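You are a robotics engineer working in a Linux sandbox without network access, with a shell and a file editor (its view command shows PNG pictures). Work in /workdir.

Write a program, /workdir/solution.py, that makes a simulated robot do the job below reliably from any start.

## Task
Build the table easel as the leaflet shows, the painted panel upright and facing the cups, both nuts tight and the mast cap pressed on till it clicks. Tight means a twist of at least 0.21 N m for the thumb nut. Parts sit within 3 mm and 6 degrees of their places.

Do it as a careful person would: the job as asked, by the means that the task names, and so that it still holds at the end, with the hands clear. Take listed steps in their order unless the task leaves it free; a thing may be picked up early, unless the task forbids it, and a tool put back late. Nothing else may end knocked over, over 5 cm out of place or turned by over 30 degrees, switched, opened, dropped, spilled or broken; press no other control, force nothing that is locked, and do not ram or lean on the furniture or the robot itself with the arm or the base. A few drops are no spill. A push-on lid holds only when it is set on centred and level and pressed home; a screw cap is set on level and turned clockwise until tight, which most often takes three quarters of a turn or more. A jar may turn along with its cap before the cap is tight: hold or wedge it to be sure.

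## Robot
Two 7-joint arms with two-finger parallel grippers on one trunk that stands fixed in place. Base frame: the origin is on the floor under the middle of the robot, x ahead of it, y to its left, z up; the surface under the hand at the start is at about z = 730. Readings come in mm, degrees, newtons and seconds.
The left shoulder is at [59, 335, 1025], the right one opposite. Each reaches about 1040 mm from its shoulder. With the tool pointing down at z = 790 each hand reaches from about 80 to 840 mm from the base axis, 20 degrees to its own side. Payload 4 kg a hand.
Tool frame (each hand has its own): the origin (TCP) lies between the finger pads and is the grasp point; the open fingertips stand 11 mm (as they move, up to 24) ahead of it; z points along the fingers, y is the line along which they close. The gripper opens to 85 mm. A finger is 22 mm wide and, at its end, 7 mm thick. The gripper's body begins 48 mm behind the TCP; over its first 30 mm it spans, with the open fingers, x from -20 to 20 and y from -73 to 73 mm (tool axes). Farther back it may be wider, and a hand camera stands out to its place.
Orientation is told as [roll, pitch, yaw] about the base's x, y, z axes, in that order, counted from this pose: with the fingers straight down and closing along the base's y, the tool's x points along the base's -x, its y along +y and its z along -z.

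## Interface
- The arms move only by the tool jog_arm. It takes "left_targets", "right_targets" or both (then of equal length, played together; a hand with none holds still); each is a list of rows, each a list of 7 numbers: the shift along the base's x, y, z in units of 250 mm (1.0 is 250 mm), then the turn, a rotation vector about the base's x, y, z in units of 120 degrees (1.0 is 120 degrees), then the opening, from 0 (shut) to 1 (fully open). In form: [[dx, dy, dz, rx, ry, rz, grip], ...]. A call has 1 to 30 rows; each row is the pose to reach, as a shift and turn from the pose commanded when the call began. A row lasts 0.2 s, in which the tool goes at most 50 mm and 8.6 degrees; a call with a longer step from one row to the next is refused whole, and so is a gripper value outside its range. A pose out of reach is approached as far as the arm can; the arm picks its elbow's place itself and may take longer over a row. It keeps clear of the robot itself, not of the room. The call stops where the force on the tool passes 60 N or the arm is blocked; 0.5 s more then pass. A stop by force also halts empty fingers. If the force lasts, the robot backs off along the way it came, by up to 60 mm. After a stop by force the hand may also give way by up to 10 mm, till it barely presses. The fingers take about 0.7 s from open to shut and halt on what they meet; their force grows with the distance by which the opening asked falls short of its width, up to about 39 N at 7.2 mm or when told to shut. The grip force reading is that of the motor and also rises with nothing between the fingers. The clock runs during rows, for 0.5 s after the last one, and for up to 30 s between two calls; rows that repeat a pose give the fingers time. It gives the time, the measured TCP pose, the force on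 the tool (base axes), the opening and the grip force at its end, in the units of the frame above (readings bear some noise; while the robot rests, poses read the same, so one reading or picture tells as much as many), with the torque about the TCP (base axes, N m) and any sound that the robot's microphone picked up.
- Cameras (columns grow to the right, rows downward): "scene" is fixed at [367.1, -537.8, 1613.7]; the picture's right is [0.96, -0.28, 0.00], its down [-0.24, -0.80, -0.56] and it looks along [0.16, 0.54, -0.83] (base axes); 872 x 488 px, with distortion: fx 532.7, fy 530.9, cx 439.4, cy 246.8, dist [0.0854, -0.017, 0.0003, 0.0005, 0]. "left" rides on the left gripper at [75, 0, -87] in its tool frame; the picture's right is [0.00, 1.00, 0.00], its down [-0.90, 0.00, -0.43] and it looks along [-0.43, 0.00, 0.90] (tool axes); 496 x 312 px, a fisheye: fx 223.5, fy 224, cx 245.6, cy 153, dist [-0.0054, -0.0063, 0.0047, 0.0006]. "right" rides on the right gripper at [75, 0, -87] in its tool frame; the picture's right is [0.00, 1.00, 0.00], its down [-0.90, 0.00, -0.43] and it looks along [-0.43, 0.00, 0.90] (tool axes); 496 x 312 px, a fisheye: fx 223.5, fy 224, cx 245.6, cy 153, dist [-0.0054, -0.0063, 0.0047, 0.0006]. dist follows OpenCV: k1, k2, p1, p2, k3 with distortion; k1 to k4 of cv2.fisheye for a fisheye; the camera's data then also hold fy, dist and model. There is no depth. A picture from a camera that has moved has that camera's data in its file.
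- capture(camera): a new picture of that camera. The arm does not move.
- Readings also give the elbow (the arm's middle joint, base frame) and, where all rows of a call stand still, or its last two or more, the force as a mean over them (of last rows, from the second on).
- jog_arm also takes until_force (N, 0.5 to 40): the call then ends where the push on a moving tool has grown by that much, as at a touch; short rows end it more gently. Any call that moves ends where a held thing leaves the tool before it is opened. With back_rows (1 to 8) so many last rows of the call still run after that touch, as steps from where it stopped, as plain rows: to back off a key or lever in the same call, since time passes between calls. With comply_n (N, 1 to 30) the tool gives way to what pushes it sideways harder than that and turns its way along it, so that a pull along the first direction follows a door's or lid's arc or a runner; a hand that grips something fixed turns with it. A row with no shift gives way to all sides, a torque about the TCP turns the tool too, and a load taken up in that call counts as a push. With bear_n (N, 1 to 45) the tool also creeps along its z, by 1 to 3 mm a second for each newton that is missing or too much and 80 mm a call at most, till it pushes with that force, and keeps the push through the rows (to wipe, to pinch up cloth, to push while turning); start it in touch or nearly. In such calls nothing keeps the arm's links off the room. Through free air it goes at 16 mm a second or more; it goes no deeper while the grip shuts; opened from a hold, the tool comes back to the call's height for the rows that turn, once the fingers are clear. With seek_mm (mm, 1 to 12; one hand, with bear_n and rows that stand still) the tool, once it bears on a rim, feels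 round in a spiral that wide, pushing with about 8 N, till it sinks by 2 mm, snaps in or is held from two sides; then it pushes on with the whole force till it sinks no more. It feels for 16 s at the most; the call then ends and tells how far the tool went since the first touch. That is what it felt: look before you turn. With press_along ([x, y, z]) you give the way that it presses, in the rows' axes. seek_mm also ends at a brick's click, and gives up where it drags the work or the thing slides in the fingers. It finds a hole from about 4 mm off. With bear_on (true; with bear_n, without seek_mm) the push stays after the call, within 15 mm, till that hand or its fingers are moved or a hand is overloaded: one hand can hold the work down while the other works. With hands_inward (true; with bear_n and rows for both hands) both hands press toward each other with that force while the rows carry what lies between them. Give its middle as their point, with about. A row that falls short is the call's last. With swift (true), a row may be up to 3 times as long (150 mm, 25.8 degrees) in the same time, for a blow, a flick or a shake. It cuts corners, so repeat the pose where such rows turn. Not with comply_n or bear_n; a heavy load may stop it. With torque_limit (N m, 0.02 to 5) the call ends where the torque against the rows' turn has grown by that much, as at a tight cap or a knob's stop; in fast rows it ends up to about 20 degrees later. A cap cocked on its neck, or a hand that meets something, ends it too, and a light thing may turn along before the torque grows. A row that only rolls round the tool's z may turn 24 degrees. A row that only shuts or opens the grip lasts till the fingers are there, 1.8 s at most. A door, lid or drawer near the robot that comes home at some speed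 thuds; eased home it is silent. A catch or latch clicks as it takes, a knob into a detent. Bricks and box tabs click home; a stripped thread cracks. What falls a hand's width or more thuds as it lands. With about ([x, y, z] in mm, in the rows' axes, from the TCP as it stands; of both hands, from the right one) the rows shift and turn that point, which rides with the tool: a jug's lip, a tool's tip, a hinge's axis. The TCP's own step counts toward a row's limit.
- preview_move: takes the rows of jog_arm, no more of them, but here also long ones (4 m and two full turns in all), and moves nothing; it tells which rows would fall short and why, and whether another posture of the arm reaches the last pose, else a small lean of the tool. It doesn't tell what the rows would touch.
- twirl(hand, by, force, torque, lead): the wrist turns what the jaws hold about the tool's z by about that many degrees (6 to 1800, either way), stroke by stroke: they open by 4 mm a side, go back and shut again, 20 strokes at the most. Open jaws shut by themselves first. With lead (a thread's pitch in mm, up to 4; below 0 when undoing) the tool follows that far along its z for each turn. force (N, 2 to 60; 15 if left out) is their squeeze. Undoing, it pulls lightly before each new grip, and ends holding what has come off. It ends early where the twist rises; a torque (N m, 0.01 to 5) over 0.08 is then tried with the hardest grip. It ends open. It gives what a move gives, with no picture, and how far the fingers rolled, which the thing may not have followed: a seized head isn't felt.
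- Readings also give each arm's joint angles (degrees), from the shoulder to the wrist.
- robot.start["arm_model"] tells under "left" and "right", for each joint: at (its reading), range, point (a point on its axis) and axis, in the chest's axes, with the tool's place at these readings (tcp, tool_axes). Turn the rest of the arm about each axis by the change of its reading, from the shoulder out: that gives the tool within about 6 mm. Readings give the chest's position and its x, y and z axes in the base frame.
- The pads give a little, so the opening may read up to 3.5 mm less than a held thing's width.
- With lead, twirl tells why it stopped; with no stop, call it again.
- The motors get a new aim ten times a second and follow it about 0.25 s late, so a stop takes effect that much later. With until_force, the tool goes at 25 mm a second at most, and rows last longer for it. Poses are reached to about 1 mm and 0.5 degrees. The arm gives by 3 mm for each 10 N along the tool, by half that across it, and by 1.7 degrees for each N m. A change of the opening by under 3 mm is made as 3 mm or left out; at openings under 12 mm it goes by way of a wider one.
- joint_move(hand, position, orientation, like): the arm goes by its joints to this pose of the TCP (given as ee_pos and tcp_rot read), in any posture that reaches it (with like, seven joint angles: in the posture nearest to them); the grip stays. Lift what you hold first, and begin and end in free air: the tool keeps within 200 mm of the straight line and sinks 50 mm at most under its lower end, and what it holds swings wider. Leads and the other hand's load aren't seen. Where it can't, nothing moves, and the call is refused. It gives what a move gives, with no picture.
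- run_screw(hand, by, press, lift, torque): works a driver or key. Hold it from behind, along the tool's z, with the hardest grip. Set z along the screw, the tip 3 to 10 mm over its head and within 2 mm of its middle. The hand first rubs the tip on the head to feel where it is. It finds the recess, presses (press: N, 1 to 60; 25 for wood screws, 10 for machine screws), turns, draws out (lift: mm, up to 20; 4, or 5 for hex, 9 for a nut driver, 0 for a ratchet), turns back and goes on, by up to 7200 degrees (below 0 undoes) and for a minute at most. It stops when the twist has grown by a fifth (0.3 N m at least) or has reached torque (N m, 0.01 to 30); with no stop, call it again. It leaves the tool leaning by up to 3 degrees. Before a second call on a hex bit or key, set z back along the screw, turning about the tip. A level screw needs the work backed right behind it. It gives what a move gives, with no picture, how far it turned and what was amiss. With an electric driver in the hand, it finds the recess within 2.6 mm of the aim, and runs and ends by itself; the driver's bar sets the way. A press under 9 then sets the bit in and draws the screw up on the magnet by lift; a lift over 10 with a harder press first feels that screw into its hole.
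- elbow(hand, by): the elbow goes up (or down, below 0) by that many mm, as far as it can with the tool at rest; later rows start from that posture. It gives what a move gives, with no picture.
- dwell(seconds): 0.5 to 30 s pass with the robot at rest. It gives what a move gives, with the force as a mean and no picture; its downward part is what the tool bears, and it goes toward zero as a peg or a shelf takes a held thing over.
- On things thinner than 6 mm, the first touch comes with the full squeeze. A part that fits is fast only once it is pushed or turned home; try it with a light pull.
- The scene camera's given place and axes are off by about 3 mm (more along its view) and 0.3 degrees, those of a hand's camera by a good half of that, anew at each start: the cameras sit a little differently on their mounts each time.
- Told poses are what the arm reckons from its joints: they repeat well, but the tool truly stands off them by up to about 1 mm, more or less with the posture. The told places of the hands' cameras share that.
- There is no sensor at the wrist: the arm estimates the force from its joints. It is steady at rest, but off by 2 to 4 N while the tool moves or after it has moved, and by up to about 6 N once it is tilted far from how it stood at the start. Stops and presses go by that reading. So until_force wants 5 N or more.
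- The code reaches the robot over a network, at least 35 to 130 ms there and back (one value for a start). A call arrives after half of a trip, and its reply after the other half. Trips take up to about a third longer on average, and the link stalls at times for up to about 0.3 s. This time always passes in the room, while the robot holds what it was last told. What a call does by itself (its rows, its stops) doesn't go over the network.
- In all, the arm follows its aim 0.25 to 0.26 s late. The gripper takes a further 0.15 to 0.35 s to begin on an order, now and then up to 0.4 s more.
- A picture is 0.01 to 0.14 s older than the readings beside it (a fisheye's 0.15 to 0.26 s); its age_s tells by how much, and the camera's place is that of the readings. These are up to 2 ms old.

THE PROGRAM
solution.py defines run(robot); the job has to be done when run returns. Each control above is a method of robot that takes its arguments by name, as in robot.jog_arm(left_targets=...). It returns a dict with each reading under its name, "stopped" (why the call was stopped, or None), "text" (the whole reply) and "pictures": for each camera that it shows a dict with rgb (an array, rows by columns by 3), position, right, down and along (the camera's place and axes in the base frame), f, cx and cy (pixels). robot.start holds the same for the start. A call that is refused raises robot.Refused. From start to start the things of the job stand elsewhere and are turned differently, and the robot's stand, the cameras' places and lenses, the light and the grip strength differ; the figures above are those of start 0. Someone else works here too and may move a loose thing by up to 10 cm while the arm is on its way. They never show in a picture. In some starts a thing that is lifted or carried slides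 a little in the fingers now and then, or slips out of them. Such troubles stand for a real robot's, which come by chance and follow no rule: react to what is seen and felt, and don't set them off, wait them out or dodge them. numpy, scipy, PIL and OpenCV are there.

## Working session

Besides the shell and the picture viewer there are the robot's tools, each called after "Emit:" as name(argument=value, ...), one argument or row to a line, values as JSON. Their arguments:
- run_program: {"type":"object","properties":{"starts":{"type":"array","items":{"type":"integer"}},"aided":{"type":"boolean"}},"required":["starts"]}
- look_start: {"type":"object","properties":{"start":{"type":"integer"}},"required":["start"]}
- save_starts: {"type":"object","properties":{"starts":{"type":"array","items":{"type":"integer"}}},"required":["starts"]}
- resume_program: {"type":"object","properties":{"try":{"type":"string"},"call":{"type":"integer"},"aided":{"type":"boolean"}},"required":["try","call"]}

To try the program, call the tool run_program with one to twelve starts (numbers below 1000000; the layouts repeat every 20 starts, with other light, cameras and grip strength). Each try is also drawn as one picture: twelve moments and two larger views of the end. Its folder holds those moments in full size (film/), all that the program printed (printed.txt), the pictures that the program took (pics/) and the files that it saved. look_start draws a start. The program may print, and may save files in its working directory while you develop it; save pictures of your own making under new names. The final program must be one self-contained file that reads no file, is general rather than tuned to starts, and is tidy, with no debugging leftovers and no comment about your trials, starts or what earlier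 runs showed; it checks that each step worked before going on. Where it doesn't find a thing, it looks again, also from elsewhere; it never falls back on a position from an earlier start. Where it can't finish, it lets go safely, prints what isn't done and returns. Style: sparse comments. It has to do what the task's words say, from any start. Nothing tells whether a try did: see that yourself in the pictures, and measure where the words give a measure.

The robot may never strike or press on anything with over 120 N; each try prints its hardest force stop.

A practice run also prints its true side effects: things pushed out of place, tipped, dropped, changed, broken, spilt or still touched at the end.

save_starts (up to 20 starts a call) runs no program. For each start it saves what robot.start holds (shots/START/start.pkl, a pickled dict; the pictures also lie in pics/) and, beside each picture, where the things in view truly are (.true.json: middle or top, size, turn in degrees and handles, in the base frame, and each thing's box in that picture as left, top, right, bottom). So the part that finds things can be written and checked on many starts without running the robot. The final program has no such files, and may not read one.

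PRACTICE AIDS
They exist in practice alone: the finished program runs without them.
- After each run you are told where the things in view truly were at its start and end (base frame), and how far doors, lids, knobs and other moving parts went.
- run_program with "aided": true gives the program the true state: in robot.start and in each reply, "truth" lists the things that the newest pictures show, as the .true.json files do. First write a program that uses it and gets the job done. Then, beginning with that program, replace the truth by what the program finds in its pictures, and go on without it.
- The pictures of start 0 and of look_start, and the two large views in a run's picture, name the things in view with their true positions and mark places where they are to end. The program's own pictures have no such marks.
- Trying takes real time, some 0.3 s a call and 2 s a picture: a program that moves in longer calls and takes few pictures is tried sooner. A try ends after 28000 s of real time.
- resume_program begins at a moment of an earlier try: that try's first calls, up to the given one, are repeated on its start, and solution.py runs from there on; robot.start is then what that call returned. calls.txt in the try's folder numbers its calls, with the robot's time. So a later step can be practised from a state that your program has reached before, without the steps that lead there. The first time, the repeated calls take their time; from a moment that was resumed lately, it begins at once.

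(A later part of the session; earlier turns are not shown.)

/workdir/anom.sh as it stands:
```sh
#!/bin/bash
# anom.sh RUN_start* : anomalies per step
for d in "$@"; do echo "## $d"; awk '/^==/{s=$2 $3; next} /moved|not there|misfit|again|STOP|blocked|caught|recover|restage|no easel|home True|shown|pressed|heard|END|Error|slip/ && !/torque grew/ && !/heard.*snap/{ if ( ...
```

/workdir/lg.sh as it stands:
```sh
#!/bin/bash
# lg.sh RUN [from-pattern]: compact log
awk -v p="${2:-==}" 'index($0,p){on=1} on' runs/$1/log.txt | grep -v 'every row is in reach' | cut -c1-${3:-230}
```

Emit:
run_program(
  starts=[40,41,44,45,48,50,51,59,54,57,56,49],
  aided=true,
)

```text
start 40: the program ran to its end; ended at 1125 s after 671 calls; force stops 0; side effects: none; picture: runs/025_start40/film.png
truly, at the start (base frame, mm): easel upright middle [602.0, 240.0, 752.0], turned -90.0 degrees; thick washer middle [465.0, -135.0, 752.0], turned -90.0 degrees; white water cup middle [576.0, -297.0, 759.0], turned 78.0 degrees; easel upright middle [602.0, 296.0, 752.0], turned -90.0 degrees; thick washer middle [465.0, -185.0, 752.0], turned -90.0 degrees; white water cup middle [789.0, -235.0, 747.0], turned -93.0 degrees; dark peg middle [553.0, -125.0, 750.0], turned -90.0 degrees; dark peg middle [553.0, -177.0, 750.0], turned -90.0 degrees; dark peg middle [537.0, -229.0, 750.0], turned -90.0 degrees; grooved ledge middle [474.0, 84.0, 757.0], turned -78.0 degrees; easel cross rail middle [590.0, 360.0, 753.0], turned 0.0 degrees; short mast middle [512.0, 427.0, 749.0], turned -90.0 degrees; painted panel middle [699.0, -245.0, 817.0], turned -90.0 degrees; panel clamp middle [618.0, 427.0, 753.0], turned -90.0 degrees; thumb nut middle [415.0, -255.0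, 740.0], turned -131.0 degrees; thumb nut middle [510.0, -333.0, 749.0], turned 132.0 degrees
truly, at the end (base frame, mm): easel upright middle [661.0, -35.0, 850.0], turned -92.0 degrees; white water cup middle [581.0, 19.0, 777.0], turned 93.0 degrees; easel upright middle [660.0, 145.0, 850.0], turned -92.0 degrees; white water cup middle [581.0, 91.0, 777.0], turned -63.0 degrees; dark peg middle [666.0, 55.0, 927.0], turned -92.0 degrees; grooved ledge middle [653.0, 55.0, 818.0], turned -90.0 degrees; easel cross rail middle [661.0, 55.0, 925.0], turned -89.0 degrees; short mast middle [661.0, 55.0, 958.0], turned -90.0 degrees; painted panel middle [637.0, 55.0, 888.0], turned -90.0 degrees; panel clamp middle [649.0, 55.0, 965.0], turned -90.0 degrees; thumb nut middle [660.0, 145.0, 947.0], turned -150.0 degrees; thumb nut middle [661.0, -35.0, 947.0], turned 137.0 degrees; mast cap middle [661.0, 55.0, 1003.0], turned -36.0 degrees

start 41: the program ran to its end; ended at 1079 s after 605 calls; force stops 0; side effects: none; picture: runs/025_start41/film.png
truly, at the start (base frame, mm): easel upright middle [552.0, 240.0, 752.0], turned -90.0 degrees; thick washer middle [415.0, -135.0, 752.0], turned -90.0 degrees; white water cup middle [559.0, -340.0, 759.0], turned 136.0 degrees; easel upright middle [552.0, 296.0, 752.0], turned -90.0 degrees; thick washer middle [415.0, -185.0, 752.0], turned -90.0 degrees; white water cup middle [651.0, -141.0, 759.0], turned 17.0 degrees; dark peg middle [503.0, -125.0, 750.0], turned -90.0 degrees; dark peg middle [503.0, -177.0, 750.0], turned -90.0 degrees; dark peg middle [487.0, -229.0, 750.0], turned -90.0 degrees; grooved ledge middle [425.0, 55.0, 757.0], turned -90.0 degrees; easel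 cross rail middle [540.0, 360.0, 753.0], turned 0.0 degrees; short mast middle [462.0, 427.0, 749.0], turned -90.0 degrees; painted panel middle [648.0, -245.0, 817.0], turned -90.0 degrees; panel clamp middle [612.0, 495.0, 746.0], turned 111.0 degrees; thumb nut middle [454.0, -384.0, 742.0], turned -116.0 degrees; thumb nut middle [505.0, -270.0, 749.0], turned -13.0 degrees
truly, at the end (base frame, mm): easel upright middle [610.0, -35.0, 850.0], turned -92.0 degrees; thick washer middle [611.0, -35.0, 938.0], turned -85.0 degrees; white water cup middle [530.0, 91.0, 777.0], turned 167.0 degrees; easel upright middle [610.0, 145.0, 850.0], turned -93.0 degrees; white water cup middle [530.0, 19.0, 777.0], turned 30.0 degrees; grooved ledge middle [603.0, 55.0, 818.0], turned -90.0 degrees; easel cross rail middle [610.0, 55.0, 925.0], turned -89.0 degrees; short mast middle [611.0, 55.0, 958.0], turned -89.0 degrees; painted panel middle [587.0, 57.0, 888.0], turned -90.0 degrees; panel clamp middle [599.0, 55.0, 964.0], turned -89.0 degrees; thumb nut middle [610.0, 145.0, 947.0], turned 4.0 degrees; thumb nut middle [610.0, -35.0, 947.0], turned -4.0 degrees; mast cap middle [613.0, 55.0, 1003.0], turned -103.0 degrees

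start 44: the program ran to its end; ended at 1803 s after 1242 calls; force stops 0; side effects: none; picture: runs/025_start44/film.png
truly, at the start (base frame, mm): easel upright middle [452.0, 140.0, 752.0], turned -90.0 degrees; thick washer middle [315.0, -235.0, 752.0], turned -90.0 degrees; white water cup middle [364.0, -457.0, 759.0], turned 58.0 degrees; easel upright middle [452.0, 196.0, 752.0], turned -90.0 degrees; thick washer middle [315.0, -285.0, 752.0], turned -90.0 degrees; white water cup middle [551.0, -243.0, 759.0], turned -47.0 degrees; dark peg middle [403.0, -225.0, 750.0], turned -90.0 degrees; dark peg middle [403.0, -277.0, 750.0], turned -90.0 degrees; dark peg middle [387.0, -329.0, 750.0], turned -90.0 degrees; grooved ledge middle [277.0, -17.0, 757.0], turned -83.0 degrees; easel cross rail middle [395.0, 260.0, 753.0], turned -172.0 degrees; short mast middle [362.0, 327.0, 749.0], turned -90.0 degrees; painted panel middle [548.0, -345.0, 817.0], turned -90.0 degrees; panel clamp middle [527.0, 368.0, 749.0], turned 51.0 degrees; thumb nut middle [483.0, -208.0, 749.0], turned 128.0 degrees; thumb nut middle [462.0, -418.0, 749.0], turned 12.0 degrees
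truly, at the end (base frame, mm): easel upright middle [511.0, -139.0, 850.0], turned -90.0 degrees; thick washer middle [315.0, -235.0, 752.0], turned -90.0 degrees; white water cup middle [364.0, -457.0, 759.0], turned 58.0 degrees; easel upright middle [510.0, 41.0, 850.0], turned -90.0 degrees; thick washer middle [315.0, -285.0, 752.0], turned -90.0 degrees; white water cup middle [551.0, -243.0, 759.0], turned -47.0 degrees; dark peg middle [464.0, -200.0, 749.0], turned 158.0 degrees; dark peg middle [508.0, 44.0, 800.0], turned -90.0 degrees; dark peg middle [387.0, -330.0, 750.0], turned -93.0 degrees; grooved ledge middle [504.0, -48.0, 809.0], turned -90.0 degrees; easel cross rail middle [397.0, 261.0, 753.0], turned -170.0 degrees; short mast middle [362.0, 327.0, 749.0], turned -90.0 degrees; painted panel middle [547.0, -345.0, 817.0], turned -90.0 degrees; panel clamp middle [527.0, 368.0, 749.0], turned 51.0 degrees; thumb nut middle [483.0, -208.0, 749.0], turned 128.0 degrees; thumb nut middle [462.0, -418.0, 749.0], turned 12.0 degrees
Not done: the rail could not be put in place; still to fit: rail, washer, nut, mast, peg, panel, clamp, cap, cup

start 45: the program ran to its end; ended at 1169 s after 670 calls; force stops 0; side effects: none; picture: runs/025_start45/film.png
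truly, at the start (base frame, mm): easel upright middle [502.0, 240.0, 752.0], turned -90.0 degrees; thick washer middle [365.0, -135.0, 752.0], turned -90.0 degrees; white water cup middle [490.0, -325.0, 759.0], turned -26.0 degrees; easel upright middle [502.0, 296.0, 752.0], turned -90.0 degrees; thick washer middle [365.0, -185.0, 752.0], turned -90.0 degrees; white water cup middle [547.0, -257.0, 759.0], turned 149.0 degrees; dark peg middle [453.0, -125.0, 750.0], turned -90.0 degrees; dark peg middle [453.0, -177.0, 750.0], turned -90.0 degrees; dark peg middle [437.0, -229.0, 750.0], turned -90.0 degrees; grooved ledge middle [375.0, 55.0, 757.0], turned -90.0 degrees; easel cross rail middle [623.0, 451.0, 753.0], turned -47.0 degrees; short mast middle [412.0, 427.0, 749.0], turned -90.0 degrees; painted panel middle [598.0, -245.0, 817.0], turned -90.0 degrees; panel clamp middle [472.0, 484.0, 749.0], turned -79.0 degrees; thumb nut middle [314.0, -119.0, 740.0], turned 74.0 degrees; thumb nut middle [413.0, -353.0, 749.0], turned 153.0 degrees
truly, at the end (base frame, mm): easel upright middle [560.0, -35.0, 850.0], turned -92.0 degrees; white water cup middle [480.0, 91.0, 777.0], turned -12.0 degrees; easel upright middle [560.0, 145.0, 850.0], turned -93.0 degrees; thick washer middle [560.0, 145.0, 938.0], turned -79.0 degrees; white water cup middle [481.0, 18.0, 777.0], turned 164.0 degrees; dark peg middle [566.0, 55.0, 927.0], turned -91.0 degrees; grooved ledge middle [553.0, 56.0, 818.0], turned -90.0 degrees; easel cross rail middle [561.0, 55.0, 925.0], turned -90.0 degrees; short mast middle [561.0, 55.0, 958.0], turned -90.0 degrees; painted panel middle [537.0, 55.0, 888.0], turned -90.0 degrees; panel clamp middle [549.0, 55.0, 964.0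], turned -90.0 degrees; thumb nut middle [560.0, -35.0, 947.0], turned 128.0 degrees; thumb nut middle [560.0, 145.0, 947.0], turned 140.0 degrees; mast cap middle [563.0, 55.0, 1003.0], turned 61.0 degrees

start 48: the program ran to its end; ended at 1155 s after 656 calls; force stops 0; side effects: none; picture: runs/025_start48/film.png
truly, at the start (base frame, mm): easel upright middle [502.0, 190.0, 752.0], turned -90.0 degrees; thick washer middle [365.0, -185.0, 752.0], turned -90.0 degrees; white water cup middle [529.0, -286.0, 759.0], turned -130.0 degrees; easel upright middle [502.0, 246.0, 752.0], turned -90.0 degrees; thick washer middle [365.0, -235.0, 752.0], turned -90.0 degrees; white water cup middle [641.0, 8.0, 759.0], turned -177.0 degrees; dark peg middle [453.0, -175.0, 750.0], turned -90.0 degrees; dark peg middle [453.0, -227.0, 750.0], turned -90.0 degrees; dark peg middle [437.0, -279.0, 750.0], turned -90.0 degrees; grooved ledge middle [361.0, -45.0, 757.0], turned 95.0 degrees; easel cross rail middle [429.0, 324.0, 753.0], turned -6.0 degrees; short mast middle [412.0, 377.0, 749.0], turned -90.0 degrees; painted panel middle [598.0, -295.0, 817.0], turned -90.0 degrees; panel clamp middle [507.0, 442.0, 747.0], turned 61.0 degrees; thumb nut middle [480.0, -349.0, 749.0], turned 179.0 degrees; thumb nut middle [489.0, -416.0, 749.0], turned 137.0 degrees
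truly, at the end (base frame, mm): easel upright middle [562.0, -84.0, 850.0], turned -92.0 degrees; white water cup middle [481.0, 41.0, 777.0], turned -130.0 degrees; easel upright middle [560.0, 96.0, 850.0], turned -92.0 degrees; thick washer middle [560.0, 95.0, 938.0], turned -77.0 degrees; white water cup middle [481.0, -30.0, 777.0], turned -177.0 degrees; dark peg middle [566.0, 6.0, 927.0], turned -89.0 degrees; grooved ledge middle [554.0, 6.0, 818.0], turned -90.0 degrees; easel cross rail middle [561.0, 5.0, 925.0], turned -89.0 degrees; short mast middle [562.0, 5.0, 958.0], turned -89.0 degrees; painted panel middle [538.0, 5.0, 888.0], turned -90.0 degrees; panel clamp middle [550.0, 4.0, 964.0], turned -89.0 degrees; thumb nut middle [562.0, -84.0, 947.0], turned -173.0 degrees; thumb nut middle [560.0, 96.0, 947.0], turned 157.0 degrees; mast cap middle [563.0, 4.0, 1003.0], turned 96.0 degrees

start 50: the program ran to its end; ended at 1254 s after 704 calls; force stops 0; side effects: none; picture: runs/025_start50/film.png
truly, at the start (base frame, mm): easel upright middle [452.0, 340.0, 752.0], turned -90.0 degrees; thick washer middle [315.0, -35.0, 752.0], turned -90.0 degrees; white water cup middle [479.0, -314.0, 749.0], turned -2.0 degrees; easel upright middle [452.0, 396.0, 752.0], turned -90.0 degrees; thick washer middle [315.0, -85.0, 752.0], turned -90.0 degrees; white water cup middle [625.0, -173.0, 752.0], turned 134.0 degrees; dark peg middle [403.0, -25.0, 750.0], turned -90.0 degrees; dark peg middle [403.0, -77.0, 750.0], turned -90.0 degrees; dark peg middle [387.0, -129.0, 750.0], turned -90.0 degrees; grooved ledge middle [294.0, 279.0, 757.0], turned -88.0 degrees; easel cross rail middle [440.0, 460.0, 753.0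], turned 0.0 degrees; short mast middle [362.0, 527.0, 749.0], turned -90.0 degrees; painted panel middle [549.0, -145.0, 817.0], turned -90.0 degrees; panel clamp middle [449.0, 601.0, 744.0], turned -85.0 degrees; thumb nut middle [392.0, -273.0, 749.0], turned 102.0 degrees; thumb nut middle [462.0, -199.0, 749.0], turned -75.0 degrees
truly, at the end (base frame, mm): easel upright middle [510.0, 66.0, 850.0], turned -92.0 degrees; thick washer middle [510.0, 65.0, 938.0], turned -90.0 degrees; white water cup middle [430.0, 191.0, 777.0], turned 139.0 degrees; easel upright middle [510.0, 246.0, 850.0], turned -92.0 degrees; thick washer middle [510.0, 245.0, 938.0], turned -89.0 degrees; white water cup middle [430.0, 119.0, 777.0], turned 158.0 degrees; dark peg middle [516.0, 154.0, 927.0], turned -91.0 degrees; grooved ledge middle [503.0, 155.0, 818.0], turned -90.0 degrees; easel cross rail middle [509.0, 155.0, 925.0], turned -90.0 degrees; short mast middle [510.0, 154.0, 958.0], turned -90.0 degrees; painted panel middle [487.0, 157.0, 888.0], turned -90.0 degrees; panel clamp middle [498.0, 154.0, 964.0], turned -90.0 degrees; thumb nut middle [510.0, 246.0, 947.0], turned 90.0 degrees; thumb nut middle [510.0, 66.0, 947.0], turned -86.0 degrees; mast cap middle [511.0, 154.0, 1003.0], turned 78.0 degrees

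start 51: the program ran to its end; ended at 1131 s after 656 calls; force stops 0; side effects: none; picture: runs/025_start51/film.png
truly, at the start (base frame, mm): easel upright middle [502.0, 190.0, 752.0], turned -90.0 degrees; thick washer middle [365.0, -185.0, 752.0], turned -90.0 degrees; white water cup middle [365.0, -318.0, 759.0], turned -75.0 degrees; easel upright middle [502.0, 246.0, 752.0], turned -90.0 degrees; thick washer middle [365.0, -235.0, 752.0], turned -90.0 degrees; white water cup middle [639.0, -165.0, 759.0], turned 152.0 degrees; dark peg middle [453.0, -175.0, 750.0], turned -90.0 degrees; dark peg middle [453.0, -227.0, 750.0], turned -90.0 degrees; dark peg middle [437.0, -279.0, 750.0], turned -90.0 degrees; grooved ledge middle [375.0, 5.0, 757.0], turned -90.0 degrees; easel cross rail middle [402.0, 457.0, 743.0], turned 177.0 degrees; short mast middle [412.0, 377.0, 749.0], turned -90.0 degrees; painted panel middle [598.0, -295.0, 817.0], turned -90.0 degrees; panel clamp middle [620.0, 347.0, 749.0], turned -39.0 degrees; thumb nut middle [316.0, -135.0, 742.0], turned -93.0 degrees; thumb nut middle [500.0, -439.0, 744.0], turned 178.0 degrees
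truly, at the end (base frame, mm): easel upright middle [562.0, -84.0, 850.0], turned -91.0 degrees; white water cup middle [482.0, -31.0, 777.0], turned -60.0 degrees; easel upright middle [561.0, 95.0, 850.0], turned -92.0 degrees; thick washer middle [561.0, 95.0, 938.0], turned -72.0 degrees; white water cup middle [481.0, 40.0, 777.0], turned 153.0 degrees; grooved ledge middle [554.0, 6.0, 818.0], turned -90.0 degrees; easel cross rail middle [561.0, 5.0, 925.0], turned 91.0 degrees; short mast middle [562.0, 5.0, 958.0], turned -89.0 degrees; painted panel middle [538.0, 6.0, 888.0], turned -90.0 degrees; panel clamp middle [550.0, 5.0, 964.0], turned -89.0 degrees; thumb nut middle [562.0, -84.0, 947.0], turned 175.0 degrees; thumb nut middle [560.0, 95.0, 947.0], turned -163.0 degrees; mast cap middle [563.0, 5.0, 1003.0], turned -56.0 degrees

start 59: the program ran to its end; ended at 1200 s after 688 calls; force stops 0; side effects: none; picture: runs/025_start59/film.png
truly, at the start (base frame, mm): easel upright middle [502.0, 340.0, 752.0], turned -90.0 degrees; thick washer middle [365.0, -35.0, 752.0], turned -90.0 degrees; white water cup middle [401.0, -260.0, 759.0], turned -88.0 degrees; easel upright middle [502.0, 396.0, 752.0], turned -90.0 degrees; thick washer middle [365.0, -85.0, 752.0], turned -90.0 degrees; white water cup middle [649.0, -12.0, 759.0], turned 177.0 degrees; dark peg middle [453.0, -25.0, 750.0], turned -90.0 degrees; dark peg middle [453.0, -77.0, 750.0], turned -90.0 degrees; dark peg middle [437.0, -129.0, 750.0], turned -90.0 degrees; grooved ledge middle [318.0, 146.0, 756.0], turned 81.0 degrees; easel cross rail middle [438.0, 458.0, 753.0], turned 2.0 degrees; short mast middle [412.0, 527.0, 749.0],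 turned -90.0 degrees; painted panel middle [598.0, -145.0, 817.0], turned -90.0 degrees; panel clamp middle [630.0, 574.0, 749.0], turned -50.0 degrees; thumb nut middle [536.0, -211.0, 749.0], turned 10.0 degrees; thumb nut middle [502.0, -287.0, 744.0], turned 180.0 degrees
truly, at the end (base frame, mm): easel upright middle [560.0, 65.0, 850.0], turned -92.0 degrees; thick washer middle [560.0, 65.0, 938.0], turned -75.0 degrees; white water cup middle [480.0, 191.0, 777.0], turned -79.0 degrees; easel upright middle [560.0, 245.0, 850.0], turned -93.0 degrees; white water cup middle [480.0, 120.0, 777.0], turned 171.0 degrees; dark peg middle [566.0, 155.0, 927.0], turned -90.0 degrees; grooved ledge middle [553.0, 155.0, 818.0], turned -90.0 degrees; easel cross rail middle [560.0, 155.0, 925.0], turned -90.0 degrees; short mast middle [561.0, 154.0, 958.0], turned -90.0 degrees; painted panel middle [537.0, 155.0, 888.0], turned -90.0 degrees; panel clamp middle [549.0, 154.0, 964.0], turned -90.0 degrees; thumb nut middle [560.0, 65.0, 947.0], turned 11.0 degrees; thumb nut middle [560.0, 245.0, 947.0], turned -157.0 degrees; mast cap middle [562.0, 154.0, 1003.0], turned 59.0 degrees

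start 54: the program ran to its end; ended at 1100 s after 621 calls; force stops 0; side effects: none; picture: runs/025_start54/film.png
truly, at the start (base frame, mm): easel upright middle [652.0, 190.0, 752.0], turned -90.0 degrees; thick washer middle [515.0, -185.0, 752.0], turned -90.0 degrees; white water cup middle [608.0, -441.0, 753.0], turned 86.0 degrees; easel upright middle [652.0, 246.0, 752.0], turned -90.0 degrees; thick washer middle [515.0, -235.0, 752.0], turned -90.0 degrees; white water cup middle [842.0, -274.0, 747.0], turned 164.0 degrees; dark peg middle [603.0, -175.0, 750.0], turned -90.0 degrees; dark peg middle [603.0, -227.0, 750.0], turned -90.0 degrees; dark peg middle [587.0, -279.0, 750.0], turned -90.0 degrees; grooved ledge middle [485.0, 17.0, 757.0], turned -92.0 degrees; easel cross rail middle [544.0, 339.0, 753.0], turned 179.0 degrees; short mast middle [562.0, 377.0, 749.0], turned -90.0 degrees; painted panel middle [748.0, -295.0, 817.0], turned -90.0 degrees; panel clamp middle [761.0, 448.0, 743.0], turned -11.0 degrees; thumb nut middle [690.0, -270.0, 749.0], turned 146.0 degrees; thumb nut middle [466.0, -432.0, 740.0], turned 106.0 degrees
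truly, at the end (base frame, mm): easel upright middle [683.0, -84.0, 850.0], turned -92.0 degrees; thick washer middle [683.0, -84.0, 938.0], turned -70.0 degrees; white water cup middle [603.0, 41.0, 777.0], turned 117.0 degrees; easel upright middle [683.0, 96.0, 850.0], turned -92.0 degrees; thick washer middle [683.0, 96.0, 938.0], turned -97.0 degrees; white water cup middle [603.0, -31.0, 777.0], turned -176.0 degrees; dark peg middle [688.0, 6.0, 927.0], turned -93.0 degrees; grooved ledge middle [676.0, 6.0, 818.0], turned -90.0 degrees; easel cross rail middle [683.0, 6.0, 925.0], turned 90.0 degrees; short mast middle [683.0, 6.0, 958.0], turned -90.0 degrees; painted panel middle [659.0, 6.0, 888.0], turned -90.0 degrees; panel clamp middle [671.0, 5.0, 965.0], turned -90.0 degrees; thumb nut middle [683.0, -84.0, 947.0], turned 138.0 degrees; thumb nut middle [683.0, 96.0, 947.0], turned -121.0 degrees; mast cap middle [683.0, 6.0, 1003.0], turned -8.0 degrees

start 57: the program ran to its end; ended at 1122 s after 630 calls; force stops 0; side effects: none; picture: runs/025_start57/film.png
truly, at the start (base frame, mm): easel upright middle [602.0, 290.0, 752.0], turned -90.0 degrees; thick washer middle [465.0, -85.0, 752.0], turned -90.0 degrees; white water cup middle [523.0, -246.0, 759.0], turned -15.0 degrees; easel upright middle [602.0, 346.0, 752.0], turned -90.0 degrees; thick washer middle [465.0, -135.0, 752.0], turned -90.0 degrees; white water cup middle [776.0, -224.0, 747.0], turned 142.0 degrees; dark peg middle [553.0, -75.0, 750.0], turned -90.0 degrees; dark peg middle [553.0, -127.0, 750.0], turned -90.0 degrees; dark peg middle [537.0, -179.0, 750.0], turned -90.0 degrees; grooved ledge middle [475.0, 105.0, 757.0], turned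 -90.0 degrees; easel cross rail middle [590.0, 410.0, 753.0], turned 0.0 degrees; short mast middle [512.0, 477.0, 749.0], turned -90.0 degrees; painted panel middle [698.0, -195.0, 817.0], turned -90.0 degrees; panel clamp middle [437.0, 533.0, 744.0], turned -96.0 degrees; thumb nut middle [454.0, -315.0, 749.0], turned -164.0 degrees; thumb nut middle [636.0, -142.0, 749.0], turned -121.0 degrees
truly, at the end (base frame, mm): easel upright middle [661.0, 15.0, 850.0], turned -92.0 degrees; thick washer middle [660.0, 15.0, 938.0], turned -100.0 degrees; white water cup middle [581.0, 69.0, 777.0], turned 0.0 degrees; easel upright middle [661.0, 195.0, 850.0], turned -92.0 degrees; thick washer middle [660.0, 196.0, 938.0], turned -85.0 degrees; white water cup middle [581.0, 141.0, 777.0], turned 172.0 degrees; grooved ledge middle [654.0, 105.0, 818.0], turned -90.0 degrees; easel cross rail middle [660.0, 105.0, 925.0], turned -90.0 degrees; short mast middle [660.0, 105.0, 958.0], turned -90.0 degrees; painted panel middle [637.0, 106.0, 888.0], turned -90.0 degrees; panel clamp middle [648.0, 106.0, 964.0], turned -90.0 degrees; thumb nut middle [661.0, 195.0, 947.0], turned -175.0 degrees; thumb nut middle [661.0, 15.0, 947.0], turned -132.0 degrees; mast cap middle [661.0, 105.0, 1003.0], turned 150.0 degrees

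start 56: the program ran to its end; ended at 1227 s after 720 calls; force stops 0; side effects: none; picture: runs/025_start56/film.png
truly, at the start (base frame, mm): easel upright middle [652.0, 290.0, 752.0], turned -90.0 degrees; thick washer middle [515.0, -85.0, 752.0], turned -90.0 degrees; white water cup middle [569.0, -315.0, 759.0], turned 162.0 degrees; easel upright middle [652.0, 346.0, 752.0], turned -90.0 degrees; thick washer middle [515.0, -135.0, 752.0], turned -90.0 degrees; white water cup middle [846.0, -65.0, 749.0], turned -87.0 degrees; dark peg middle [603.0, -75.0, 750.0], turned -90.0 degrees; dark peg middle [603.0, -127.0, 750.0], turned -90.0 degrees; dark peg middle [587.0, -179.0, 750.0], turned -90.0 degrees; grooved ledge middle [498.0, 121.0, 757.0], turned -70.0 degrees; easel cross rail middle [640.0, 410.0, 753.0], turned 0.0 degrees; short mast middle [562.0, 477.0, 749.0], turned -90.0 degrees; painted panel middle [749.0, -195.0, 817.0], turned -90.0 degrees; panel clamp middle [686.0, 492.0, 753.0], turned 83.0 degrees; thumb nut middle [500.0, -179.0, 749.0], turned 31.0 degrees; thumb nut middle [659.0, -238.0, 749.0], turned 131.0 degrees
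truly, at the end (base frame, mm): easel upright middle [694.0, 16.0, 850.0], turned -92.0 degrees; thick washer middle [694.0, 17.0, 938.0], turned -172.0 degrees; white water cup middle [614.0, 141.0, 777.0], turned 177.0 degrees; easel upright middle [694.0, 196.0, 850.0], turned -93.0 degrees; white water cup middle [614.0, 69.0, 777.0], turned -45.0 degrees; dark peg middle [700.0, 107.0, 927.0], turned -91.0 degrees; grooved ledge middle [687.0, 106.0, 818.0], turned -90.0 degrees; easel cross rail middle [693.0, 107.0, 925.0], turned -90.0 degrees; short mast middle [693.0, 107.0, 958.0], turned -89.0 degrees; painted panel middle [670.0, 107.0, 888.0], turned -90.0 degrees; panel clamp middle [681.0, 106.0, 964.0], turned -89.0 degrees; thumb nut middle [693.0, 196.0, 947.0], turned 36.0 degrees; thumb nut middle [694.0, 16.0, 947.0], turned 129.0 degrees; mast cap middle [693.0, 107.0, 1003.0], turned -102.0 degrees

start 49: the program ran to its end; ended at 305 s after 217 calls; force stops 0; side effects: none; picture: runs/025_start49/film.png
truly, at the start (base frame, mm): easel upright middle [602.0, 340.0, 752.0], turned -90.0 degrees; thick washer middle [465.0, -35.0, 752.0], turned -90.0 degrees; white water cup middle [619.0, -314.0, 749.0], turned -5.0 degrees; easel upright middle [602.0, 396.0, 752.0], turned -90.0 degrees; thick washer middle [465.0, -85.0, 752.0], turned -90.0 degrees; white water cup middle [780.0, 41.0, 752.0], turned -86.0 degrees; dark peg middle [553.0, -25.0, 750.0], turned -90.0 degrees; dark peg middle [553.0, -77.0, 750.0], turned -90.0 degrees; dark peg middle [537.0, -129.0, 750.0], turned -90.0 degrees; grooved ledge middle [475.0, 155.0, 757.0], turned -90.0 degrees; easel cross rail middle [590.0, 460.0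, 753.0], turned 0.0 degrees; short mast middle [512.0, 527.0, 749.0], turned -90.0 degrees; painted panel middle [698.0, -145.0, 817.0], turned -90.0 degrees; panel clamp middle [602.0, 583.0, 747.0], turned -24.0 degrees; thumb nut middle [541.0, -269.0, 749.0], turned 71.0 degrees; thumb nut middle [506.0, -189.0, 749.0], turned -64.0 degrees
truly, at the end (base frame, mm): easel upright middle [661.0, 65.0, 850.0], turned -90.0 degrees; thick washer middle [604.0, 23.0, 744.0], turned -18.0 degrees; white water cup middle [619.0, -314.0, 749.0], turned -5.0 degrees; easel upright middle [661.0, 245.0, 850.0], turned -90.0 degrees; thick washer middle [465.0, -85.0, 752.0], turned -90.0 degrees; white water cup middle [593.0, -203.0, 761.0], turned -90.0 degrees; dark peg middle [537.0, -129.0, 750.0], turned -92.0 degrees; grooved ledge middle [654.0, 154.0, 818.0], turned -90.0 degrees; easel cross rail middle [661.0, 154.0, 925.0], turned -90.0 degrees; short mast middle [512.0, 527.0, 749.0], turned -90.0 degrees; painted panel middle [697.0, -145.0, 817.0], turned -90.0 degrees; panel clamp middle [602.0, 583.0, 746.0], turned -23.0 degrees; thumb nut middle [541.0, -269.0, 749.0], turned 71.0 degrees; thumb nut middle [506.0, -189.0, 749.0], turned -64.0 degrees; mast cap middle [440.0, 565.0, 753.0], turned 35.0 degrees
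Not done: there is no way to take the washer; still to fit: washer, nut, mast, peg, panel, clamp, cap, cup
```

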